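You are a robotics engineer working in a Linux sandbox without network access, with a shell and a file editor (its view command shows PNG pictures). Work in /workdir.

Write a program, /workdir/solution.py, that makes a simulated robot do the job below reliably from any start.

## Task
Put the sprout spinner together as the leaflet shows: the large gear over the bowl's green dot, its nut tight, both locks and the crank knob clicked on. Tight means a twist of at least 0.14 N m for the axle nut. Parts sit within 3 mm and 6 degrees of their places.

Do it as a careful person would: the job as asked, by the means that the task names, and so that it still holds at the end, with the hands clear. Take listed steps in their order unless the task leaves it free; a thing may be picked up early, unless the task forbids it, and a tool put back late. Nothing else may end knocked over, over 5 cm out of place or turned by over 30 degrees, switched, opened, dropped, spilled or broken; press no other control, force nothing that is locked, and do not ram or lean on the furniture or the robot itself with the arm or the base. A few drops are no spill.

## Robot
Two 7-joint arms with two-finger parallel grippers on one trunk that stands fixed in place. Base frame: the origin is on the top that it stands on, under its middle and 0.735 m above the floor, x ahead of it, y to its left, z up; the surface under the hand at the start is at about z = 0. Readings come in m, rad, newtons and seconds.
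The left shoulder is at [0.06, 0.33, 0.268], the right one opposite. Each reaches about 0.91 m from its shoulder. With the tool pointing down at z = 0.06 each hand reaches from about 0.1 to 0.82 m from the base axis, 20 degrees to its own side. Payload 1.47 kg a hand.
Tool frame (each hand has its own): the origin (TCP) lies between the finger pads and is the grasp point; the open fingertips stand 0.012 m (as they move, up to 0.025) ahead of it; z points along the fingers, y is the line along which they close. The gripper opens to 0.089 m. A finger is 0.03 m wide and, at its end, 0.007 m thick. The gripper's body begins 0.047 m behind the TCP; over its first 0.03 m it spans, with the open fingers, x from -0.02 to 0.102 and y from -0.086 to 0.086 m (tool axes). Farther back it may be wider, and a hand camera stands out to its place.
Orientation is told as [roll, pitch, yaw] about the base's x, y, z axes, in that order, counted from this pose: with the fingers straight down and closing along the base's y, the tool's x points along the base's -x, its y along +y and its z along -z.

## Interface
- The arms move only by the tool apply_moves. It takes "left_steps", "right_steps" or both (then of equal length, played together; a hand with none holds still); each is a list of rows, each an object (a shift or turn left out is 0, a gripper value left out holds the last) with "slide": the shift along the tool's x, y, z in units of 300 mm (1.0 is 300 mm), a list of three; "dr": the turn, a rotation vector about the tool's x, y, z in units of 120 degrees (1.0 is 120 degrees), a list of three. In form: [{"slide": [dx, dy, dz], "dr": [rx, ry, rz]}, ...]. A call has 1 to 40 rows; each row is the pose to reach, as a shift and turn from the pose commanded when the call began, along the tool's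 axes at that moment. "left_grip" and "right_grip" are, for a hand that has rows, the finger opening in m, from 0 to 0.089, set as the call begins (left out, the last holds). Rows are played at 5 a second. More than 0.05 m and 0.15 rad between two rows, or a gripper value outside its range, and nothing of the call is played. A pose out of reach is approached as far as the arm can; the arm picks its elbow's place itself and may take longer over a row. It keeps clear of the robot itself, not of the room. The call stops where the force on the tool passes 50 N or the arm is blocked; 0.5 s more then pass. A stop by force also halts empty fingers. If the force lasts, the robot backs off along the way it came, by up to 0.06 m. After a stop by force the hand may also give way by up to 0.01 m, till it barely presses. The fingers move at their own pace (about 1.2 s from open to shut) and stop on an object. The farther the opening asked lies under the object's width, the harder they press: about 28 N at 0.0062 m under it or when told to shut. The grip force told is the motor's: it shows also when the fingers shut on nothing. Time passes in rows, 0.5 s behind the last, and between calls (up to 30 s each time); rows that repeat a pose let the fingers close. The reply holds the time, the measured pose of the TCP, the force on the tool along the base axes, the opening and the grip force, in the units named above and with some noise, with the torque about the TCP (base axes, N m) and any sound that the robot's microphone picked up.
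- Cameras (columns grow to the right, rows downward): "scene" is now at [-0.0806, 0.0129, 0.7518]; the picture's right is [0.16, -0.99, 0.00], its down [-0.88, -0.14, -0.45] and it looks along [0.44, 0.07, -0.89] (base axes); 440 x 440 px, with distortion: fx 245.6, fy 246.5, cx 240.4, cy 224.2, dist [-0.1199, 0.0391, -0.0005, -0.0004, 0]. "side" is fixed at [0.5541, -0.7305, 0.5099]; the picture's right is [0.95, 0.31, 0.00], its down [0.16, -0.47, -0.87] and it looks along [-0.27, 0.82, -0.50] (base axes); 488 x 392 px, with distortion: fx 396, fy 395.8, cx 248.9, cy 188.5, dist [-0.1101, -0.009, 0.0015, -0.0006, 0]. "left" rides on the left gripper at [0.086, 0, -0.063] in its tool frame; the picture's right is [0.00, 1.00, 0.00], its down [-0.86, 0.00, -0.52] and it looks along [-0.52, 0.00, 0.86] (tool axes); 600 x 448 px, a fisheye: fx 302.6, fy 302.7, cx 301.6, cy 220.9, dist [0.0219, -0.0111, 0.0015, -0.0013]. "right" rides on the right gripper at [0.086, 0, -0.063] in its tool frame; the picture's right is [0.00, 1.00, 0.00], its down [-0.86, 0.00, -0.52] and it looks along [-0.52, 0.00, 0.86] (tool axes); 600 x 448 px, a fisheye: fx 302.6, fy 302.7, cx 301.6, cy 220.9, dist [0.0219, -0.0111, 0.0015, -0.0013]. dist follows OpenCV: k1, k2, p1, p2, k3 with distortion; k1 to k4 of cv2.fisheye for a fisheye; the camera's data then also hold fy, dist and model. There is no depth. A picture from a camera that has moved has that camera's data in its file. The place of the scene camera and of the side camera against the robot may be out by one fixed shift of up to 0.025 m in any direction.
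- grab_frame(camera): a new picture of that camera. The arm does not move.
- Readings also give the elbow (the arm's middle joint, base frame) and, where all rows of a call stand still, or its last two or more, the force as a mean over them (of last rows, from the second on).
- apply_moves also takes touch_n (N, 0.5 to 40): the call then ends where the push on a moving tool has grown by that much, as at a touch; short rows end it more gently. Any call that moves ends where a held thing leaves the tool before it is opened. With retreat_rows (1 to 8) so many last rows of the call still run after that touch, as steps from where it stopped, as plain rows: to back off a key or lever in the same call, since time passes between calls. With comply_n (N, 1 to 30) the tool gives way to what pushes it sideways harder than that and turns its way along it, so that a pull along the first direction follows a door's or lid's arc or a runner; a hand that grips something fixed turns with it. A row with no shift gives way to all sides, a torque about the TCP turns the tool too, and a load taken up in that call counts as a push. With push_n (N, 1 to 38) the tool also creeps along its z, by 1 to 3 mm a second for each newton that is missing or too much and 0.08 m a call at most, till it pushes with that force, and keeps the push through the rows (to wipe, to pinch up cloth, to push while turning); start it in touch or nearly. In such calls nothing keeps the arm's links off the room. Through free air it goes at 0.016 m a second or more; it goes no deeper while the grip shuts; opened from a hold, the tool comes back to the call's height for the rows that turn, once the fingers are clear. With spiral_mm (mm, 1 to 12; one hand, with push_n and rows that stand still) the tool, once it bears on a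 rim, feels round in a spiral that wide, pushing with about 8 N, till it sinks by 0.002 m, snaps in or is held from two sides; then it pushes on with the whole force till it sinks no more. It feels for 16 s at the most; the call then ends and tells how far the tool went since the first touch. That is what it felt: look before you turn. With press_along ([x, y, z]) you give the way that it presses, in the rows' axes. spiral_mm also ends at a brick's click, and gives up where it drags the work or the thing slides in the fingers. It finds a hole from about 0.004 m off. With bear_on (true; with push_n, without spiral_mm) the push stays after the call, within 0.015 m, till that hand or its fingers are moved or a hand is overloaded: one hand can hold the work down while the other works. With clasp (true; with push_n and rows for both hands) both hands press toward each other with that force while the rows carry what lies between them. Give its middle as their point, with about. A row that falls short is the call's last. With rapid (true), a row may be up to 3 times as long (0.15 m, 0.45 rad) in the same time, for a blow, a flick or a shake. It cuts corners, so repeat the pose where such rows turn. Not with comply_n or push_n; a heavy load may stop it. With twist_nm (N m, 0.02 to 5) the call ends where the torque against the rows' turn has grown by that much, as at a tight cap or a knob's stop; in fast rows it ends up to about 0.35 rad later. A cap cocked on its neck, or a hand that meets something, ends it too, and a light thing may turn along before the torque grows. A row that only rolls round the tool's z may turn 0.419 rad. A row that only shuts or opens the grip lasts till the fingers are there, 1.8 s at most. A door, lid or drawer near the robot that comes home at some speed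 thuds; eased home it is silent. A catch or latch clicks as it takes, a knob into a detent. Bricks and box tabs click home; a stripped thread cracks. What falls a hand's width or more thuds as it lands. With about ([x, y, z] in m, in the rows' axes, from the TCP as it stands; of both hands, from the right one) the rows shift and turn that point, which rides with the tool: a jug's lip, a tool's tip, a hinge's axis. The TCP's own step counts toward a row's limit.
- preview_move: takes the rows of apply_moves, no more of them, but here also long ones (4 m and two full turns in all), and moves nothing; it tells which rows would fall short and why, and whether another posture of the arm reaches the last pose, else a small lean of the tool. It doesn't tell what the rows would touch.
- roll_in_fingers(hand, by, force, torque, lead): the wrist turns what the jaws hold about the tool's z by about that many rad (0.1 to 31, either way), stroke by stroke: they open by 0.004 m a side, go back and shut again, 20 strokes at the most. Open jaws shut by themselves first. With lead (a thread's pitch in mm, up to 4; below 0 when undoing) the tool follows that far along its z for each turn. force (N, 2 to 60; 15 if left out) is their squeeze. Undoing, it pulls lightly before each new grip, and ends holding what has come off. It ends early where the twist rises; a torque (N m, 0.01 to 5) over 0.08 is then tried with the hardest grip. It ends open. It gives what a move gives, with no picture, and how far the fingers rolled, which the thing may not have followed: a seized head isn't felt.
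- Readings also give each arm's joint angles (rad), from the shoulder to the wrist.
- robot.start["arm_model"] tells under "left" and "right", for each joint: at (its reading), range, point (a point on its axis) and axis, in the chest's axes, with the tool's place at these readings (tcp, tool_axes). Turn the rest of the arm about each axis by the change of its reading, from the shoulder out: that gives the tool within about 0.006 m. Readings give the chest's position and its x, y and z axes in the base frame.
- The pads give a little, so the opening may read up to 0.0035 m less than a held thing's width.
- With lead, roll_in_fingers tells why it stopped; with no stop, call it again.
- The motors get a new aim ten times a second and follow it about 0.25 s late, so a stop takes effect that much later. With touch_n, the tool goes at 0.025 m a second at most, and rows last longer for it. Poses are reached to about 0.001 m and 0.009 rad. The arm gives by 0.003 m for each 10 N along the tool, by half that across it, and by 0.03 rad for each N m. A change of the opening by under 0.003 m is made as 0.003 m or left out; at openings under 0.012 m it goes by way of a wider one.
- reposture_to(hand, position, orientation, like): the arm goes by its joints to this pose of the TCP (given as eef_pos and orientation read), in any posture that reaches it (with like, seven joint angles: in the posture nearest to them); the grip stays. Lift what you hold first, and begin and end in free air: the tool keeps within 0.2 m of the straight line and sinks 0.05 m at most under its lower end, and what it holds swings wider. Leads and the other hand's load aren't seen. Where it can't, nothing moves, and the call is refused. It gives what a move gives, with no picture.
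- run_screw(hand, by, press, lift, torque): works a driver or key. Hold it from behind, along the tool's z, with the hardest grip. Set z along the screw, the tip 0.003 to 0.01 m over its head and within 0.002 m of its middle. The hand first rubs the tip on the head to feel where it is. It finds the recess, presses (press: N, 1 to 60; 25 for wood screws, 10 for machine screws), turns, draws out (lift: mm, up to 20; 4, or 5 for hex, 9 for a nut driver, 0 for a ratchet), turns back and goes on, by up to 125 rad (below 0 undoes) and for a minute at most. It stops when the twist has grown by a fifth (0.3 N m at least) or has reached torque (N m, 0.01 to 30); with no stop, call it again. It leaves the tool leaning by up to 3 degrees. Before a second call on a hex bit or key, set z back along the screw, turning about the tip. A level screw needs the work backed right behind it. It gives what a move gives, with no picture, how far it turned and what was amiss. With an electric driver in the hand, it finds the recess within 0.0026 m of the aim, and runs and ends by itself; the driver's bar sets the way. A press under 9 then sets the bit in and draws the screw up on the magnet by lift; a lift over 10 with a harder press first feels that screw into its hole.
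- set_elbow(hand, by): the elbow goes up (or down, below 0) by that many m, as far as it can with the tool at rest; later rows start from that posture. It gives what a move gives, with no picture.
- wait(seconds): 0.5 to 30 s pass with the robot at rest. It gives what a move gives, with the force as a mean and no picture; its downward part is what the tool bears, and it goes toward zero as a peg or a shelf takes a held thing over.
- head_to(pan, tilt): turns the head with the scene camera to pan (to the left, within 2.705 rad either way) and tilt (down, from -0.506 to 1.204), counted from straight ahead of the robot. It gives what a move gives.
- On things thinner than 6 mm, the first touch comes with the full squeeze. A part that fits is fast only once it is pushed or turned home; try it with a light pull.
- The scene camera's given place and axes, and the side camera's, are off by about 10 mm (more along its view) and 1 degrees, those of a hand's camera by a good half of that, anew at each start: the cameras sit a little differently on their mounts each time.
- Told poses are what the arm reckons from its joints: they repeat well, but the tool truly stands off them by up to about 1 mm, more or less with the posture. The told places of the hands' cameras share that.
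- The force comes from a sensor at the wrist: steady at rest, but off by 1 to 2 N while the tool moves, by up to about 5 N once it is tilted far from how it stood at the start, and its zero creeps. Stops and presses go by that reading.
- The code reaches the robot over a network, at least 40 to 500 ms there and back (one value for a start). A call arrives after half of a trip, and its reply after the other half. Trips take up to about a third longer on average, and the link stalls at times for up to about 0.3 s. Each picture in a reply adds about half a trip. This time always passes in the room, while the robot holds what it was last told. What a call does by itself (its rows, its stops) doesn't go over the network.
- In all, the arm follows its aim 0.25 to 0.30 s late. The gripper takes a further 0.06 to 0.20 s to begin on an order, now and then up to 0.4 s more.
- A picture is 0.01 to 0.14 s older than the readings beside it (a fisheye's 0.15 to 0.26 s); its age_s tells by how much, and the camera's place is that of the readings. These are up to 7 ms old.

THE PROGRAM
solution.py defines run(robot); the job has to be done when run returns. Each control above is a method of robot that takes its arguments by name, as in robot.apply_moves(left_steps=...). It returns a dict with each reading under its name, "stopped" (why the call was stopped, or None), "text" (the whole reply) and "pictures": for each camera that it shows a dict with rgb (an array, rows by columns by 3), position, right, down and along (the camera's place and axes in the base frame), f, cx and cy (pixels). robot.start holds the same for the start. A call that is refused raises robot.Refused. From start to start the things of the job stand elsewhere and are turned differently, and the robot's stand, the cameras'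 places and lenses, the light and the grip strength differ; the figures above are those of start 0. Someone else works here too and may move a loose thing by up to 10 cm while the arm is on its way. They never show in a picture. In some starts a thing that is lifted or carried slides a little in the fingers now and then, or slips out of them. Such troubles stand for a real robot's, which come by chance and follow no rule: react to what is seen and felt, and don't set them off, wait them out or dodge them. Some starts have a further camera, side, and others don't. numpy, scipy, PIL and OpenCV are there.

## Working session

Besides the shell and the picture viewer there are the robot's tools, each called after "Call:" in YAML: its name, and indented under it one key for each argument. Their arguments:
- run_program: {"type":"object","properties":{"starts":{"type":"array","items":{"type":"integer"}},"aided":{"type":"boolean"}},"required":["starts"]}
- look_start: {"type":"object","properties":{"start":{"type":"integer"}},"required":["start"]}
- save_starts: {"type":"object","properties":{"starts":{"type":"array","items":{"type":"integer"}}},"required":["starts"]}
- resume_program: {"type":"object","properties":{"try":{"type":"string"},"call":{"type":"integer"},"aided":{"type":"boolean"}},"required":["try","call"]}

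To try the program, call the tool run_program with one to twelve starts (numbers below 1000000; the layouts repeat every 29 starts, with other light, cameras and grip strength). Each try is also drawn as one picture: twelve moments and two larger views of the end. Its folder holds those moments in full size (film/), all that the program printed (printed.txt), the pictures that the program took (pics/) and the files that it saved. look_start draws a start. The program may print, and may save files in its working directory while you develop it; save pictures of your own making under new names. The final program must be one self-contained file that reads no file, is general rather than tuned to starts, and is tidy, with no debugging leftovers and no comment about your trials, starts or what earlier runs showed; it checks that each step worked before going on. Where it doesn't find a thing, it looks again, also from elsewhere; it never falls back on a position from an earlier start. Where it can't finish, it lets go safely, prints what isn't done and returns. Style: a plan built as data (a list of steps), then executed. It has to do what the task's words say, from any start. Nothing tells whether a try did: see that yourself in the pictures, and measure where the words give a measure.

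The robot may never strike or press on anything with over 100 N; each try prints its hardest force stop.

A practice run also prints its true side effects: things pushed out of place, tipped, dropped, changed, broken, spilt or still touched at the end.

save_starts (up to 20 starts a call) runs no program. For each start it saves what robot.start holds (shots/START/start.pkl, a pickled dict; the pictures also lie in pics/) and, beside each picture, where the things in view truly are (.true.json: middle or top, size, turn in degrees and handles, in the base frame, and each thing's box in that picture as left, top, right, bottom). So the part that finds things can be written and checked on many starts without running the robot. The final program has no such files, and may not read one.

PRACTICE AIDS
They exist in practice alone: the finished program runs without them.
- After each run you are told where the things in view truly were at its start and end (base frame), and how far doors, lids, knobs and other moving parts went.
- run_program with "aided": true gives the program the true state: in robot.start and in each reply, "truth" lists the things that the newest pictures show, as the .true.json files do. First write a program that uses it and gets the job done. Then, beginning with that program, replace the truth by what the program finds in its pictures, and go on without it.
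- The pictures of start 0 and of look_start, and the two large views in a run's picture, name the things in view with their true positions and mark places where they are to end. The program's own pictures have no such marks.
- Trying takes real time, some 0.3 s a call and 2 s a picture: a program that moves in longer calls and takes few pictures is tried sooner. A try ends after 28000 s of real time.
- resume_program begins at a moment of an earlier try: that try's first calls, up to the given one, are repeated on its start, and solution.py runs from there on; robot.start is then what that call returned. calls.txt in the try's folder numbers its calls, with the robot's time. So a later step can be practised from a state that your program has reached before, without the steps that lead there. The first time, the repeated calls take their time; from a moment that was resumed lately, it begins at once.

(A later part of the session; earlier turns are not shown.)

```bash
cd /workdir; wc -l dev/src/*.py; grep -n "def swing_to" -A70 dev/src/70_motion.py
```

```text
    39 dev/src/00_head.py
   170 dev/src/10_geometry.py
   120 dev/src/20_kinematics.py
   171 dev/src/30_parts.py
   140 dev/src/40_views.py
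   191 dev/src/50_fitting.py
   190 dev/src/55_finding.py
    79 dev/src/60_room.py
   370 dev/src/70_motion.py
   182 dev/src/75_grips.py
   297 dev/src/80_looking.py
   447 dev/src/85_handling.py
    56 dev/src/90_plan.py
  2452 total
146:    def swing_to(self, q, target):
147-        """Moves the joints evenly to a posture, in shorter legs where the tool would stray far or the robot refuses."""
148-        tcp, leg = place_of(self.chain.forward(np.linspace(self.q, q, 9))), abs(q - self.q).max()
149-        bulge, sag = length(tcp - np.linspace(tcp[0], tcp[-1], 9)).max(), min(tcp[[0, -1], 2]) - tcp[:, 2].min()
150-        if bulge < 0.12 and sag < 0.03 and leg < math.pi:
151-            if self.reposture(q, target):
152-                return
153-            if leg < 1:
154-                raise Blocked(f'the robot finds no way for the {self.name} arm')
155-        halfway = (self.q + q) / 2
156-        self.swing_to(halfway, self.chain.forward(halfway))
157-        self.swing_to(q, target)
158-
159-    def follow(self, stops, target=None):
160-        for q in stops[1:-1]:
161-            if min(abs(q - self.q).max(), abs(q - stops[-1]).max()) > 0.03:
162-                self.dead_ends.append(q)
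163-                self.swing_to(q, self.chain.forward(q))
164-                self.dead_ends.pop()
165-        self.swing_to(stops[-1], self.chain.forward(stops[-1]) if target is None else target)
166-
167-    def miss(self, target):
168-        """How far the tool stands off a pose, a turn counting by what it does 0.05 m away."""
169-        way = untwist(inverse(self.tool) @ target)
170-        return length(way[:3]) + 0.05 * length(way[3:])
171-
172-    def set_fingers(self, gap):
173-        return self.play([self.tool], grip=gap)
174-
175-    def facing(self, target, distance, azimuth, pitch):
176-        """The tool poses that put the target in the middle of the hand camera's picture."""
177-        R = turn(Z, azimuth) @ turn(Y, pitch) @ FINGERS_DOWN
178-        return pose(R, target - R @ carry(self.lens, distance * Z)).reshape(-1, 4, 4)
179-
180-    def raised(self, q, height):
181-        tool = self.chain.forward(q)
182-        above = q if tool[2, 3] >= height else self.chain.posture(shift(Z * (height - tool[2, 3])) @ tool)
183-        return above if above is not None and abs(above - q).max() < 1.5 else None
184-
185-    def resting(self, azimuth, radius, height, like):
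186-        """A posture with the fingers down and the last joint as in `like`."""
187-        q = self.chain.posture(pose(turn(Z, math.pi) @ FINGERS_DOWN, self.base + radius * X + height * Z))
188-        return np.r_[q[0] + azimuth * self.chain.axis[0, 2], q[1:6], like[6]]
189-
190-    def routes(self, goal):
191-        """Lists of postures that lead to the goal, the plainest first."""
192-        start, middle = self.q, (self.q + goal) / 2
193-        ends = [angle_about(Z, X, place_of(self.chain.forward(q)) - self.base) for q in (start, goal)]
194-        detours = [[]] + [[self.resting(np.mean(ends), *via, middle)] for via in ((0.42, 0.3), (0.32, 0.36))]
195-        detours += [[self.resting(azimuth, *via, q) for azimuth, q in zip(ends, (start, goal))]
196-                    for via in ((0.42, 0.3), (0.55, 0.33), (0.3, 0.3))]
197-        for detour in detours:
198-            for leave, arrive in ((0, 0), (0.18, 0), (0, 0.18), (0.18, 0.18), (0.25, 0.25), (0.33, 0.33)):
199-                stops = [start, self.raised(start, leave), *detour, self.raised(goal, arrive), goal]
200-                if all(q is not None and all(abs(q - dead).max() > 0.05 for dead in self.dead_ends)
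201-                       for q in stops[1:-1]):
202-                    yield stops
203-
204-
205-class Workspace:
206-    """Both arms and all that they must keep clear of."""
207-
208-    def __init__(self, robot):
209-        self.link = Link(robot)
210-        self.arms = [Arm(name, self.link) for name in ('left', 'right')]
211-        self.fixtures = [Thing(POLE, pose())] + [Thing(FLANGE, shift(arm.base)) for arm in self.arms]
212-        self.columns = np.concatenate([arm.chain.column for arm in self.arms])
213-        self.keep_out = np.concatenate([arm.chain.keep_out for arm in self.arms])
214-        self.boards, self.parts, self.room = [], [], None
215-        self.mounted, self.overview, self.setbacks, self.empty_places = [], [], [], []
216-        self.start_balls, self.dice = self.robot_balls(), np.random.default_rng(0)
```

```bash
cd /workdir; cat dev/src/00_head.py dev/src/10_geometry.py dev/src/20_kinematics.py
```

```text
"""Puts the sprout spinner together with two arms.

PLAN, at the end of this file, lists the leaflet's steps. For each step the robot finds the part in its hand
cameras, plans a grip that suits both the part's resting place and its seat (setting it down in between where
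none does), fits the part by feel and then checks it. Lengths are in metres unless a table says millimetres.
"""
import contextlib
import copy
import functools
import itertools
import math
import re
from dataclasses import dataclass, field

import cv2
import numpy as np
from scipy import ndimage
from scipy.linalg import block_diag
from scipy.spatial.transform import Rotation

MM = 0.001
DEG = math.pi / 180
X, Y, Z = np.eye(3)


class Trouble(Exception):
    """An action did not have the effect it should have."""


class Blocked(Trouble):
    """An arm does not get to a pose."""


class Lost(Trouble):
    """A part is not where it was thought to be, and has to be searched for."""

    def __init__(self, thing, why):
        super().__init__(f'the {thing.kind.name} is lost: {why}')
        thing.tries, thing.certain = 0, False
# ---------------------------------------------------------------- geometry

def length(v):
    return np.sqrt(dot(v, v))


def unit(v):
    return np.asarray(v, float) / np.maximum(length(v), 1e-12)[..., None]


def dot(a, b):
    return np.einsum('...i,...i', a, b)


def wrap(angle, period=2 * math.pi):
    return (angle + period / 2) % period - period / 2


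def ramp(value, zero, one):
    """Goes from 0 to 1 while the value goes from `zero` to `one`."""
    return np.clip((value - zero) / (one - zero), 0, 1)


def circle(count):
    return np.arange(count) * 2 * math.pi / count


def heading(angle):
    return np.stack([np.cos(angle), np.sin(angle), np.zeros_like(angle)], -1)


def turn(axis, angle):
    """Rotation matrices about one axis, for an angle or an array of them."""
    angle = np.asarray(angle, float)[..., None, None]
    x, y, z = unit(axis)
    k = np.array([[0, -z, y], [z, 0, -x], [-y, x, 0]])
    return np.eye(3) + np.sin(angle) * k + (1 - np.cos(angle)) * (k @ k)


def apply(R, v):
    return (R @ np.asarray(v)[..., None])[..., 0]


def angle_about(axis, a, b):
    """The turn about the axis that takes a toward b."""
    return np.arctan2(dot(axis, np.cross(a, b)), dot(a, b) - dot(a, axis) * dot(b, axis))


def angle_between(a, b):
    return math.acos(np.clip(unit(a) @ unit(b), -1, 1))


def pose(R=np.eye(3), p=np.zeros(3)):
    """Homogeneous matrices from rotations and positions."""
    T = np.zeros(np.broadcast_shapes(np.shape(R)[:-2], np.shape(p)[:-1]) + (4, 4))
    T[..., :3, :3], T[..., :3, 3], T[..., 3, 3] = R, p, 1
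    return T


def shift(v):
    return pose(p=v)


def spin(axis, angle):
    return pose(turn(axis, angle))


def twist(v):
    """The pose made of a shift v[:3] and a rotation vector v[3:]."""
    return pose(Rotation.from_rotvec(v[3:]).as_matrix(), v[:3])


def untwist(T):
    return np.r_[T[:3, 3], Rotation.from_matrix(T[:3, :3]).as_rotvec()]


def inverse(T):
    return np.linalg.inv(T)


def carry(T, points):
    """Points given in the frames T, in the frame that T is given in."""
    points = np.asarray(points, float)
    if points.ndim == 1:
        return apply(T[..., :3, :3], points) + T[..., :3, 3]
    return points @ T[..., :3, :3].swapaxes(-1, -2) + T[..., None, :3, 3]


def place_of(T):
    return T[..., :3, 3]


def axis_of(T):
    return T[..., :3, 2]


def yaw_of(T):
    return math.atan2(T[1, 0] - T[0, 1], T[0, 0] + T[1, 1])


def tilt_of(T):
    return angle_between(axis_of(T), Z)


def euler_angles(R):
    """Roll, pitch and yaw, also where the pitch is a right angle."""
    yaw = math.atan2(R[1, 0], R[0, 0])
    R = turn(Z, -yaw) @ R
    return [math.atan2(-R[1, 2], R[1, 1]), math.atan2(-R[2, 0], R[0, 0]), yaw]


def levelled(T):
    return pose(turn(Z, yaw_of(T)), place_of(T))


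def squared(T):
    """The frame turned about its own z till its y is level."""
    return T @ spin(Z, angle_about(Z, Y, np.cross(T[2, :3], Z)))


def about(point, T):
    """The motion T, made about a point instead of the origin."""
    return shift(point) @ T @ shift(-np.asarray(point))


def line(start, end, step, swing):
    """Poses from just after `start` to `end`, at most `step` and `swing` apart."""
    way = untwist(inverse(start) @ end)
    count = max(1, math.ceil(length(way[:3]) / step), math.ceil(length(way[3:]) / swing))
    return [start @ twist(way * (i + 1) / count) for i in range(count)]


@dataclass(frozen=True)
class Solid:
    """An upright frustum, in millimetres, drawn out to a rounded box by `core` and hollow if it has a `wall`."""
    z: tuple
    r: tuple
    at: tuple = (0, 0)
    core: tuple = (0, 0)
    wall: float = 0

    def distance(self, points):
        p = points / MM
        (z0, z1), (r0, r1) = self.z, self.r
        dx, dy = abs(p[..., 0] - self.at[0]) - self.core[0], abs(p[..., 1] - self.at[1]) - self.core[1]
        side = np.hypot(np.maximum(dx, 0), np.maximum(dy, 0)) + np.minimum(np.maximum(dx, dy), 0)
        side = side - r0 - (r1 - r0) * ramp(p[..., 2], z0, z1)
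        if self.wall:
            side = np.maximum(side, -self.wall - side)
        end = np.maximum(z0 - p[..., 2], p[..., 2] - z1)
        return (np.hypot(np.maximum(side, 0), np.maximum(end, 0)) + np.minimum(np.maximum(side, end), 0)) * MM

    def rims(self):
        """Points round the lower and the upper edge, and the outward direction at each."""
        (a, b), radius = self.core, max(self.r)
        steps = math.ceil(2 + 1.5 * math.sqrt(radius))
        cores, outs = [], []
        for quarter, (start, end) in enumerate(zip([(a, -b), (a, b), (-a, b), (-a, -b)],
                                                   [(a, b), (-a, b), (-a, -b), (a, -b)])):
            straight = np.linspace(start, end, math.ceil(math.dist(start, end) / 4), endpoint=False)
            cores += [*straight, *[end] * steps]
            outs += [quarter] * len(straight) + [quarter + i / steps for i in range(steps)]
        outs = heading(np.array(outs) * math.pi / 2)
        cores = np.c_[np.add(cores, self.at), np.zeros(len(outs))]
        return np.stack([(cores + r * outs + z * Z) * MM for z, r in zip(self.z, self.r)]), outs


def rod(z0, z1, r0, r1=None, **more):
    return Solid((z0, z1), (r0, r1 or r0), **more)
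# ---------------------------------------------------------------- the robot's shape and kinematics

FINGERS_DOWN = np.diag([-1.0, 1.0, -1.0])
WIDEST = 0.0888
PAD_HALF_WIDTH, PAD_LENGTH = 15 * MM, 32 * MM
JOINT_MARGINS = np.array([0.08, 0.08, 0.08, 0.04, 0.08, 0.08, 0.15])

# Balls that fill a finger: x, outward from the pad, back from the tip, radius (mm).
FINGER = [(x, out, 0.2, 0.2) for x in (-14.8, 14.8) for out in (0.8, 6.8)]
FINGER += [(x, 3.5, back, 3.5) for back in (3.5, 11) for x in (-11.5, -6, 0, 6, 11.5)]
FINGER += [(x, 6, back, 6) for back in (21, 29, 37) for x in (-9, 0, 9)]
FINGER += [(x, *ball) for ball in ((9, 45, 9), (17, 55, 10), (26, 65, 11), (30, 75, 12)) for x in (-9, 9)]
# Balls that fill the gripper's body, its plug and its camera: x, y, z in the tool frame, radius (mm).
BODY = [(0, y, -76, 26) for y in (-30, 0, 30)] + [(0, y, z, 38) for y in (-22, 22) for z in (-110, -140)]
BODY += [(0, 0, -175, 46), (0, 0, -215, 48), (0, 0, -255, 50), (50, 0, -100, 18)]
BODY += [(-47, y, z, 15) for y in (-8, 8) for z in (-89, -108)]
BODY += [(x, y, z, 14) for x in (78, 94) for y in (-10, 10) for z in (-66, -88)]
HAND_BULK = np.array([(0, 0, -20, 65), (30, 0, -85, 90), (0, 0, -170, 60), (0, 0, -240, 60)]) * MM


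def fingertip(gap):
    """How far the tips stand ahead of the TCP: the fingers swing on links as they open."""
    return math.sqrt(0.055 ** 2 - (gap / 2 - 0.009) ** 2) - 0.0297


def finger_balls(gap):
    x, out, back, radius = np.array(FINGER).T * MM
    return np.concatenate([np.c_[x, side * (gap / 2 + out), fingertip(gap) - back, radius] for side in (-1, 1)])


def hand_balls(*gaps):
    return np.concatenate([np.array(BODY) * MM] + [finger_balls(gap) for gap in gaps])


def moved_balls(T, balls):
    centres = carry(T, balls[:, :3])
    return np.concatenate([centres, np.broadcast_to(balls[:, 3:], centres.shape[:-1] + (1,))], -1)


class Chain:
    """Kinematics of one arm. The inverse keeps the elbow upright over the line from shoulder to wrist."""

    def __init__(self, model, chest, axes):
        axes = np.array(axes)
        self.low, self.high = np.array(model['range']).T
        self.low[5] = 0  # The arm finds no way back from a wrist bent the other way.
        self.point = np.array(chest) + np.array(model['point']) @ axes
        self.axis = unit(np.array(model['axis']) @ axes)
        self.tool = pose(Rotation.from_matrix((np.array(model['tool_axes']) @ axes).T).as_matrix(),
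                         np.array(chest) + np.array(model['tcp']) @ axes)
        to_zero = np.array(self.links(-np.array(model['at'])))
        self.point = apply(to_zero[:, :3, :3], self.point) + place_of(to_zero)
        self.axis, self.tool = apply(to_zero[:, :3, :3], self.axis), to_zero[6] @ self.tool
        self.shoulder, _, upper, elbow, wrist, _, _ = self.point
        fore = wrist + dot(elbow - wrist, self.axis[4]) * self.axis[4]
        self.column = np.array([[*self.shoulder[:2], z, 0.058] for z in np.linspace(0.03, self.shoulder[2], 7)])
        self.keep_out = np.array([[*self.shoulder[:2], z, 0.084] for z in np.linspace(0.054, self.shoulder[2], 7)])
        out = self.axis[1] * np.sign(self.axis[1] @ self.shoulder)
        self.inner = [(1, self.shoulder + t * (upper - self.shoulder) - aside * out, 0.06)
                      for t, aside in ((0, 0), (0, 0.07), (0.3, 0.06), (0.45, 0), (0.7, 0))]
        self.outer = [(2, elbow + aside * out, 0.05) for aside in (-0.052, 0, 0.052)]
        self.outer += [(2, self.shoulder + 0.85 * (upper - self.shoulder) - 0.02 * out, 0.055)]
        self.outer += [(3, (elbow + fore) / 2 + 0.15 * (wrist - fore) + 0.065 * out, 0.04)]
        self.outer += [(3, fore + t * (wrist - fore) + aside * out, 0.055)
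                       for t, aside in ((0.3, 0.035), (0.35, 0), (0.6, 0), (0.8, 0))]
        self.outer += [(4, wrist + aside * out, 0.05) for aside in (-0.02, 0.04)]

    def links(self, q):
        """For postures q, each link's motion away from the zero posture."""
        motions = [about(self.point[j], spin(self.axis[j], q[..., j])) for j in range(7)]
        return list(itertools.accumulate(motions, np.matmul))

    def forward(self, q):
        return self.links(q)[6] @ self.tool

    def balls(self, q):
        """Balls that fill the upper arm, and balls that fill the arm from the elbow to the wrist."""
        links = self.links(q)
        return [np.concatenate([moved_balls(links[j], np.r_[p, r][None]) for j, p, r in group], -2)
                for group in (self.inner, self.outer)]

    def solve(self, tools, q7):
        """The postures that bring the wrist to its place for given last joints, and by how much each is askew."""
        a, (S, _, _, E, W, _, G) = self.axis, self.point
        hand = tools @ inverse(self.tool) @ about(G, spin(a[6], -q7))
        reach, pitch_axis, roll_axis = carry(hand, W) - S, hand[..., :3, :3] @ a[5], hand[..., :3, :3] @ a[6]
        with np.errstate(invalid='ignore'):
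            bend = np.arccos((dot(reach, reach) - dot(W - E, W - E) - dot(E - S, E - S))
                             / (2 * length(W - E) * length(E - S)))
        q4 = angle_about(a[3], W - E, E - S) % (2 * math.pi) + bend
        q1 = angle_about(a[0], E - S, reach)
        q2 = angle_about(a[1], turn(a[3], q4) @ (W - E) + E - S, apply(turn(a[0], -q1), reach))
        to_forearm = turn(a[3], -q4) @ turn(a[1], -q2) @ turn(a[0], -q1)
        pitch_axis, roll_axis = apply(to_forearm, pitch_axis), apply(to_forearm, roll_axis)
        q5 = angle_about(a[4], a[5], pitch_axis)
        q6 = angle_about(a[5], a[6], apply(turn(a[4], -q5), roll_axis))
        return np.stack(np.broadcast_arrays(q1, q2, 0, q4, q5, q6, q7), -1), pitch_axis @ a[4]

    def strain(self, q):
        """How awkward postures are: wrist twisted, arm stretched, joints near their ends. Infinite out of range."""
        room = np.minimum(q - self.low, self.high - q)
        strain = 0.3 * q[..., 4] ** 2 + 3 * ramp(q[..., 3], 1.0, 0.4) ** 2 + 2 * (ramp(room, 0.35, 0) ** 2).sum(-1)
        return np.where((room > JOINT_MARGINS).all(-1) & (abs(q[..., 4]) < 2), strain, np.inf)

    def postures(self, tools):
        """The easiest posture for each tool pose; NaN where there is none."""
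        q7 = np.linspace(self.low[6], self.high[6], 33)
        askew = self.solve(tools[:, None], q7)[1]
        which, at = np.nonzero(askew[:, :-1] * askew[:, 1:] < 0)
        before, after = askew[which, at], askew[which, at + 1]
        found, askew = self.solve(tools[which], q7[at] + (q7[1] - q7[0]) * before / (before - after))
        strain, best = np.where(abs(askew) < 0.01, self.strain(found), np.inf), np.full((len(tools), 7), np.nan)
        for i in np.argsort(-strain):
            if np.isfinite(strain[i]):
                best[which[i]] = found[i]
        return best

    def posture(self, tool):
        q = self.postures(tool[None])[0]
        return q if np.isfinite(q).all() else None
```

```bash
cd /workdir; cat dev/src/60_room.py dev/src/70_motion.py
```

```text
# ---------------------------------------------------------------- the room

CELL = 0.01
CORNER = np.array([-0.5, -1.2, 0])
GROUND = np.moveaxis(np.indices((140, 240, 1))[..., 0], 0, -1) * CELL + CORNER
WORK_STRIP = GROUND[(abs(GROUND[..., 0] - 0.3) < 0.2) & (abs(GROUND[..., 1]) < 0.7)]
ROBOT_HALF_WIDTH = 0.465
TALLEST = 0.29
OUTSKIRTS = 0.515
FAR = 0.08

FLANGE = Kind('flange', 'white', (rod(0, 14, 67),))
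POLE = Kind('pole', 'black', (rod(0, 130, 50), rod(50, 130, 1, core=(110, 28)), rod(130, 800, 35, 120, at=(-20, 0))))
POLE_BALLS = np.array([(0, 0, z, 50) for z in range(10, 400, 40)] + [(x, 0, 90, 48) for x in (-90, -45, 45, 90)]) * MM


def cell_of(points):
    return (points - CORNER) / CELL


def bare_ground(view, things):
    """For each cell of the ground, whether the view has it in sight, and whether it shows table or a known thing.

    Once the boards are known, their colour counts for nothing elsewhere.
    """
    known = sum(view.silhouette(thing.kind.solids + thing.kind.metal, thing.pose, 6) for thing in things) > 0
    bare, uv = view.colour('wood' if any(thing.kind is BOARD for thing in things) else 'bare'), view.project(GROUND)
    seen = sample(view.seen, uv) > 0.99
    return seen, seen & (sample(np.maximum(bare, known), uv) > 0.4)


def main_patches(mask):
    patches, _ = ndimage.label(mask)
    sizes = np.bincount(patches.ravel())
    return mask & (sizes > 0.2 * sizes[1:].max(initial=0))[patches]


class Room:
    """What stands on and round the table besides the known things, carved out along the lines of sight to bare table.

    Nothing is carved off what stands on the far side, which may lean over as a leaflet does. Walls are taken to rise
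    wherever the table ends. The first chart is rough, and each later one adds to the last.
    """

    def __init__(self, views, things, earlier=None):
        self.rough = earlier is None
        seen, bare = zip(*(bare_ground(view, things) for view in views))
        table = ndimage.binary_opening(ndimage.binary_closing(2 * np.sum(bare, 0) > np.sum(seen, 0)), iterations=2)
        self.table = main_patches(table & (GROUND[..., 0] > 0.05))
        if not self.table.any():
            raise Trouble('the table is not in view')
        raised = ndimage.binary_opening(~self.table & (GROUND[..., 0] > 0.14), np.ones((5, 5)))
        heights = TALLEST * ndimage.binary_dilation(raised, mask=~self.table, iterations=3)
        for view, mask in zip(views, bare):
            landings = (mask & self.table).astype(np.float32)
            for z in np.arange(0.02, min(TALLEST, view.eye[2] - 0.05), 0.02):
                landing = view.eye + (GROUND + z * Z - view.eye) * view.eye[2] / (view.eye[2] - z)
                clear = (sample(landings, cell_of(landing)[..., 1::-1]) > 0.99) & (GROUND[..., 0] < OUTSKIRTS)
                heights = np.where(clear, np.minimum(heights, z), heights)
        heights = ndimage.grey_closing(ndimage.grey_opening(heights, 2), 3)
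        self.heights = np.where(self.within_walls(0.04 if self.rough else 0.01), heights, 1.0)
        if earlier and not earlier.rough:
            self.table, self.heights = self.table | earlier.table, np.minimum(self.heights, earlier.heights)
        levels = np.arange(0, TALLEST + 0.2, CELL)
        self.field = (ndimage.distance_transform_edt(self.heights[..., None] <= levels) - 0.5) * CELL

    def within_walls(self, margin):
        x, y = GROUND[..., 0], GROUND[..., 1]
        corners = cv2.convexHull(np.int32(np.argwhere(self.table)[:, ::-1]))
        hull = cv2.fillConvexPoly(np.zeros(x.shape, np.uint8), corners, 1)
        hull[x[:, 0] < 0.35] = hull[abs(x[:, 0] - 0.25) < 0.1].any(0)
        return (cv2.erode(hull, disk(margin / CELL)) > 0) | (abs(y) < ROBOT_HALF_WIDTH) & (x < 0.5)

    def distance(self, points):
        return ndimage.map_coordinates(self.field, np.moveaxis(cell_of(points), -1, 0), order=1, mode='nearest')

    def admits(self, kind, place):
        """False where a part would be in or behind something on the far side, and can only be a picture of one."""
        return place[0] - kind.radius / 2 < OUTSKIRTS or self.distance(place[None])[0] > 0.01
# ---------------------------------------------------------------- moving the arms

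ROW_STEP, ROW_SWING = 0.04, 0.11
GOOD_CLEARANCE, LEAST_CLEARANCE = 0.025, 0.01
SEARCH_LINES = (0.33, 0.2, 0.42)


def apart(a, b):
    """The least distance between two sets of balls."""
    between = length(a[..., :, None, :3] - b[..., None, :, :3]) - a[..., :, None, 3] - b[..., None, :, 3]
    return between.min((-1, -2))


def tightness(clearance, least, good):
    """A cost from 0 at a good clearance to 1 at the least that will do, and infinite below that."""
    return np.where(clearance < least, np.inf, ramp(clearance, good, least))


def screened(options, *tests):
    """The sum of the costs that the tests give, each test seeing only the options that are still possible."""
    cost = np.zeros(len(options))
    for test in tests:
        possible = np.isfinite(cost)
        if possible.any():
            cost[possible] += test(options[possible])
    return cost


def joint_path(stops):
    return np.concatenate([np.linspace(a, b, math.ceil(abs(b - a).max() / 0.04), endpoint=False)
                           for a, b in zip(stops, stops[1:])] + [stops[-1:]])


class Link:
    """The robot's controls, its latest readings, and how many parts it has heard click on and not pop off again."""

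    def __init__(self, robot):
        self.robot, self.reading, self.clicks = robot, robot.start, 0

    def call(self, control, **arguments):
        try:
            reply = getattr(self.robot, control)(**arguments)
        except self.robot.Refused as refusal:
            raise Blocked(f'{control} was refused: {refusal}') from refusal
        if control != 'grab_frame':
            self.reading = reply
        sounds = ' '.join(re.findall(r'heard:(.*)', reply['text']))
        self.clicks = max(self.clicks + bool(re.search('snap|click', sounds)) - ('pop' in sounds), 0)
        return reply


class Arm:
    """One arm with its gripper and camera.

    `load` is the thing it holds, by which `band`; `hold` is that thing's pose in the tool, and `grip` the tool pose
    on it that was planned. `dead_ends` are postures that the arm did not get to.
    """

    def __init__(self, name, link):
        start = link.reading
        self.name, self.link = name, link
        self.chain = Chain(start['arm_model'][name], start['chest position'], start['chest axes'])
        self.base = self.chain.shoulder * [1, 1, 0]
        self.camera = Camera()
        self.lens = inverse(self.tool) @ told_frame(start['pictures'][name])
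        self.load = self.band = self.hold = self.grip = None
        self.force_at_rest, self.dead_ends = 0.0, []

    def read(self, what):
        return np.array(self.link.reading[f'{self.name}_{what}'])

    @property
    def q(self):
        return self.read('joint angles')

    @property
    def gap(self):
        return float(np.clip(self.read('finger_gap'), 0, WIDEST))

    @property
    def tool(self):
        turned = Rotation.from_euler('xyz', self.read('orientation')).as_matrix()
        return pose(turned @ FINGERS_DOWN, self.read('eef_pos') + self.camera.offset)

    def hand(self):
        """Balls that fill the hand and what it holds, in the tool frame."""
        held = [moved_balls(self.hold, self.load.kind.skin[::3])] if self.load else []
        return np.concatenate([hand_balls(self.gap)] + held)

    def bulk(self, q):
        """A few balls that fill the whole arm and what it holds."""
        held = [[*carry(self.hold, self.load.kind.middle), self.load.kind.extent]] if self.load else []
        hand = moved_balls(self.chain.forward(q), np.array([*HAND_BULK, *held]))
        return np.concatenate([*self.chain.balls(q), hand], -2)

    def command(self, control, **arguments):
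        reply = self.link.call(control, **arguments)
        if self.load:
            thing, thing.pose = self.load, self.tool @ self.hold
            if self.gap < self.band.shut - 5 * MM:
                self.load, thing.pose, thing.fallen = None, shift(-thing.bottom * Z) @ thing.pose, True
                raise Trouble(f'the {thing.kind.name} slipped out of the fingers')
        return reply

    def play(self, poses, grip=None, **options):
        """Takes the tool through the poses, a row for each."""
        if grip is not None:
            options[f'{self.name}_grip'] = float(grip)
        ways = [untwist(inverse(self.tool) @ T).round(6) for T in poses]
        rows = [{'slide': (way[:3] / 0.3).tolist(), 'dr': (way[3:] / (120 * DEG)).tolist()} for way in ways]
        return self.command('apply_moves', **{f'{self.name}_steps': rows}, **options)

    def go(self, target, step=ROW_STEP, swing=ROW_SWING, rest=1, **options):
        """Moves the tool in a straight line. The elbow drifts meanwhile, so this is for short ways."""
        return self.play(line(self.tool, target, step, swing) + [target] * rest, **options)

    def settle(self, target):
        """Takes up what the tool is still off a pose, and notes the force reading in free air."""
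        for _ in range(2):
            if self.miss(target) > 0.6 * MM:
                self.go(target)
        self.force_at_rest = self.read('contact_force')[2]

    def feel_to(self, target, step, force):
        """Moves straight to a pose in rows of a given length, and tells whether a touch ended the move."""
        poses = line(self.tool, target, step, 0.02) + [target]
        return any(self.play(poses[i:i + 40], touch_n=force)['stopped'] for i in range(0, len(poses), 40))

    def press(self, force, poses=None, lean=np.zeros(3), **options):
        """Pushes downward with a force, on the spot or while going through some poses."""
        return self.play(poses or [self.tool] * 6, push_n=float(np.clip(force + self.force_at_rest, 1, 38)),
                         press_along=(unit(lean - Z) @ self.tool[:3, :3]).tolist(), **options)

    def reposture(self, q, target):
        """Has the robot take the arm to a posture in one go, and tells whether it agreed to."""
        position = place_of(target) - self.camera.offset
        try:
            reply = self.command('reposture_to', hand=self.name, position=position.tolist(),
                                 orientation=euler_angles(target[:3, :3] @ FINGERS_DOWN), like=q.tolist())
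        except Blocked:
            return False
        if reply['stopped'] or self.miss(target) > 8 * MM:
            raise Blocked(f'the {self.name} arm was stopped on its way: {reply["stopped"]}')
        return True

    def swing_to(self, q, target):
        """Moves the joints evenly to a posture, in shorter legs where the tool would stray far or the robot refuses."""
        tcp, leg = place_of(self.chain.forward(np.linspace(self.q, q, 9))), abs(q - self.q).max()
        bulge, sag = length(tcp - np.linspace(tcp[0], tcp[-1], 9)).max(), min(tcp[[0, -1], 2]) - tcp[:, 2].min()
        if bulge < 0.12 and sag < 0.03 and leg < math.pi:
            if self.reposture(q, target):
                return
            if leg < 1:
                raise Blocked(f'the robot finds no way for the {self.name} arm')
        halfway = (self.q + q) / 2
        self.swing_to(halfway, self.chain.forward(halfway))
        self.swing_to(q, target)

    def follow(self, stops, target=None):
        for q in stops[1:-1]:
            if min(abs(q - self.q).max(), abs(q - stops[-1]).max()) > 0.03:
                self.dead_ends.append(q)
                self.swing_to(q, self.chain.forward(q))
                self.dead_ends.pop()
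        self.swing_to(stops[-1], self.chain.forward(stops[-1]) if target is None else target)

    def miss(self, target):
        """How far the tool stands off a pose, a turn counting by what it does 0.05 m away."""
        way = untwist(inverse(self.tool) @ target)
        return length(way[:3]) + 0.05 * length(way[3:])

    def set_fingers(self, gap):
        return self.play([self.tool], grip=gap)

    def facing(self, target, distance, azimuth, pitch):
        """The tool poses that put the target in the middle of the hand camera's picture."""
        R = turn(Z, azimuth) @ turn(Y, pitch) @ FINGERS_DOWN
        return pose(R, target - R @ carry(self.lens, distance * Z)).reshape(-1, 4, 4)

    def raised(self, q, height):
        tool = self.chain.forward(q)
        above = q if tool[2, 3] >= height else self.chain.posture(shift(Z * (height - tool[2, 3])) @ tool)
        return above if above is not None and abs(above - q).max() < 1.5 else None

    def resting(self, azimuth, radius, height, like):
        """A posture with the fingers down and the last joint as in `like`."""
        q = self.chain.posture(pose(turn(Z, math.pi) @ FINGERS_DOWN, self.base + radius * X + height * Z))
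        return np.r_[q[0] + azimuth * self.chain.axis[0, 2], q[1:6], like[6]]

    def routes(self, goal):
        """Lists of postures that lead to the goal, the plainest first."""
        start, middle = self.q, (self.q + goal) / 2
        ends = [angle_about(Z, X, place_of(self.chain.forward(q)) - self.base) for q in (start, goal)]
        detours = [[]] + [[self.resting(np.mean(ends), *via, middle)] for via in ((0.42, 0.3), (0.32, 0.36))]
        detours += [[self.resting(azimuth, *via, q) for azimuth, q in zip(ends, (start, goal))]
                    for via in ((0.42, 0.3), (0.55, 0.33), (0.3, 0.3))]
        for detour in detours:
            for leave, arrive in ((0, 0), (0.18, 0), (0, 0.18), (0.18, 0.18), (0.25, 0.25), (0.33, 0.33)):
                stops = [start, self.raised(start, leave), *detour, self.raised(goal, arrive), goal]
                if all(q is not None and all(abs(q - dead).max() > 0.05 for dead in self.dead_ends)
                       for q in stops[1:-1]):
                    yield stops


class Workspace:
    """Both arms and all that they must keep clear of."""

    def __init__(self, robot):
        self.link = Link(robot)
        self.arms = [Arm(name, self.link) for name in ('left', 'right')]
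        self.fixtures = [Thing(POLE, pose())] + [Thing(FLANGE, shift(arm.base)) for arm in self.arms]
        self.columns = np.concatenate([arm.chain.column for arm in self.arms])
        self.keep_out = np.concatenate([arm.chain.keep_out for arm in self.arms])
        self.boards, self.parts, self.room = [], [], None
        self.mounted, self.overview, self.setbacks, self.empty_places = [], [], [], []
        self.start_balls, self.dice = self.robot_balls(), np.random.default_rng(0)
        self.search_lines, self.failures = itertools.cycle(SEARCH_LINES), 0

    def tightness(self, clearance, least, good):
        """As the function of that name, but making do with less room the more often the present step has failed."""
        return tightness(clearance, least * max(0.8 ** self.failures, 0.4), good)

    @property
    def loose(self):
        return [thing for thing in self.parts if thing not in self.mounted]

    @property
    def clicks_wanted(self):
        return sum(thing.kind in CLICKING for thing in self.mounted)

    def mounted_part(self, kind):
        return next(thing for thing in self.mounted if thing.kind is kind)

    def on_spinner(self, thing):
        return bool(self.mounted) and thing.middle[2] > 0.03 and (
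            length((thing.middle - self.mounted[0].middle)[:2]) < 0.115)

    def other(self, arm):
        return self.arms[arm is self.arms[0]]

    def robot_balls(self):
        return np.concatenate([self.columns, POLE_BALLS] + [group for arm in self.arms for group in (
            [[*arm.base, 0.06]], *arm.chain.balls(arm.q), moved_balls(arm.tool, hand_balls(arm.gap)))])

    def clearance(self, balls, ignore=(), far=FAR):
        """How far sets of balls stay from the table and all that stands on it, up to `far`."""
        points, radii = balls[..., :3].reshape(-1, 3), balls[..., 3].ravel()
        distance, reach = np.minimum(points[:, 2], self.room.distance(points)), radii.max() + far
        low, high = points.min(0) - reach, points.max(0) + reach
        for thing in self.fixtures + self.boards + self.parts:
            lowest, highest = thing.box
            if thing not in ignore and (lowest < high).all() and (highest > low).all():
                near = np.flatnonzero(points[:, 2] - radii < highest[2] + far)
                near = near[length(points[near] - np.clip(points[near], lowest, highest)) < radii[near] + far]
                local = carry(inverse(thing.pose), points[near])
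                distance[near] = np.minimum(distance[near], thing.kind.distance(local))
        return np.minimum((distance - radii).reshape(balls.shape[:-1]).min(-1), far)

    def arm_clearance(self, arm, q, gap):
        """How far an arm stays from the room, from both columns and from itself.

        The robot keeps its fingers out of a wider zone round the columns, whose edge counts as the least clearance.
        """
        (inner, outer), tool = arm.chain.balls(q), arm.chain.forward(q)
        hand, fingers = moved_balls(tool, hand_balls(gap)[::2]), moved_balls(tool, finger_balls(gap))
        other = self.other(arm).chain
        shoulder = np.r_[other.column, [[*other.shoulder, 0.08]]]
        return np.min([self.clearance(outer, [arm.load]), apart(outer, shoulder), apart(hand, shoulder),
                       apart(hand, arm.chain.column), apart(hand, inner),
                       apart(fingers, self.keep_out) + LEAST_CLEARANCE], 0)

    def posture_clearance(self, arm, q):
        hand = moved_balls(arm.chain.forward(q), arm.hand())
        return np.minimum(self.clearance(hand, [arm.load]), self.arm_clearance(arm, q, arm.gap))

    def route_clearance(self, arm, stops, avoid=None):
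        """The least clearance along a route, leaving aside the stretches that just lead out of a tight end."""
        path = joint_path(stops)
        clearance = self.posture_clearance(arm, path)
        if avoid is not None:
            clearance = np.minimum(clearance, apart(arm.bulk(path), avoid))
        tcp = place_of(arm.chain.forward(path))
        eased = np.min([clearance[end] - 2 * MM + 0.15 * length(tcp - tcp[end]) for end in (0, -1)], 0)
        return clearance[clearance < eased].min(initial=FAR)

    def free_routes(self, arm, goal, avoid=None):
        """The plain routes with good clearance, then those with just enough, and then roundabout ones."""
        tight = []
        for stops in arm.routes(goal):
            clearance = self.route_clearance(arm, stops, avoid)
            if clearance > GOOD_CLEARANCE:
                yield stops
            elif clearance > LEAST_CLEARANCE:
                tight.append((-clearance, len(tight), stops))
        yield from (stops for _, _, stops in sorted(tight))
        exits = [self.ways_out(arm, q, avoid) for q in (arm.q, goal)]
        detours = [[arm.q, *vias, goal] for vias in itertools.product(*exits)]
        for stops in sorted(detours, key=lambda stops: abs(np.diff(stops, axis=0)).max(1).sum())[:80]:
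            if self.route_clearance(arm, stops, avoid) > LEAST_CLEARANCE:
                yield stops

    def ways_out(self, arm, end, avoid):
        """Some roomy postures, picked at random, to which there is a free way from a given one."""
        spread = np.linspace(0.15, 1.2, 300)[:, None] * [1, 1, 0, 1, 1, 1, 0.5]
        q = end + spread * self.dice.normal(size=spread.shape)
        q = q[np.isfinite(arm.chain.strain(q))]
        q = q[self.posture_clearance(arm, q) > 0.045]
        return [via for via in q[::1 + len(q) // 40] if self.route_clearance(arm, [end, via], avoid) > LEAST_CLEARANCE]

    def make_way(self, idle, swept):
        """Parks the idle arm where the working one, sweeping through these balls, will not come."""
        if apart(idle.bulk(idle.q), swept) > 0.04:
            return True
        working, side = self.other(idle), np.sign(idle.base[1])
        spots = np.array([idle.resting(side * azimuth * DEG, radius, height, idle.q) for azimuth in range(-30, 110, 15)
                          for radius, height in ((0.3, 0.36), (0.42, 0.36), (0.3, 0.55))])
        room = apart(idle.bulk(spots), swept)
        merit = np.minimum(room, 0.2) - 0.04 * abs(spots - idle.q).max(1)
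        good = np.flatnonzero((room > 5 * MM) & (self.posture_clearance(idle, spots) > GOOD_CLEARANCE))
        for q in spots[good[np.argsort(-merit[good])][:4]]:
            for stops in self.free_routes(idle, q, working.bulk(working.q)):
                idle.follow(stops)
                return True
        return False

    def travel(self, arm, target, then=()):
        """Takes an arm to a tool pose, with room to go on to the poses `then`. A pose that it fails at is noted."""
        self.setbacks.append((arm, target))
        goal, *onward = arm.chain.postures(np.array([target, *then]))
        if not np.isfinite([goal, *onward]).all():
            raise Blocked(f'the {arm.name} arm does not reach there')
        for stops in itertools.islice(self.free_routes(arm, goal), 4):
            swept = arm.bulk(np.array([*joint_path(stops)[::3], goal, *onward])).reshape(-1, 4)
            if self.make_way(self.other(arm), swept):
                arm.follow(stops, target)
                self.setbacks.pop()
                return
        raise Blocked(f'the {arm.name} arm has no free way')

    def misgivings(self, arm, tools):
        """A cost for tool poses that resemble those at which the arm has failed."""
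        cost = np.zeros(len(tools))
        for _, failed in filter(lambda setback: setback[0] is arm, self.setbacks):
            off = tools - failed
            cost += 3 * np.exp(-(length(place_of(off)) / 0.1) ** 2 - (off[:, :3, :3] ** 2).sum((1, 2)))
        return cost

    def effort(self, arm, tools):
        """A cost for bringing the arm to each of these tool poses; infinite where it cannot be there."""
        def posture_cost(q):
            cramp = self.tightness(self.posture_clearance(arm, q), LEAST_CLEARANCE, 0.04)
            return 0.25 * abs(q - arm.q).max(1) + 2 * cramp

        return screened(arm.chain.postures(tools), arm.chain.strain, posture_cost)

    def reach_best(self, options, then=lambda tool: []):
        """Takes an arm to the cheapest that it can get to of some tool poses, given as (arm, poses, costs)."""
        choices = [(arm, tools, costs + self.effort(arm, tools)) for arm, tools, costs in options]
        for _ in range(4):
            ranked = [(arm, tools, costs + self.misgivings(arm, tools)) for arm, tools, costs in choices]
            arm, tools, costs = min(ranked, key=lambda choice: choice[2].min())
            if np.isfinite(costs.min()):
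                with contextlib.suppress(Blocked):
                    self.travel(arm, tools[costs.argmin()], then(tools[costs.argmin()]))
                    return arm
        raise Blocked('no arm gets to where it is needed')

    def snap(self, arm):
        picture = self.link.call('grab_frame', camera=arm.name)['pictures'][arm.name]
        return View(picture, arm.camera, self.robot_balls())
```

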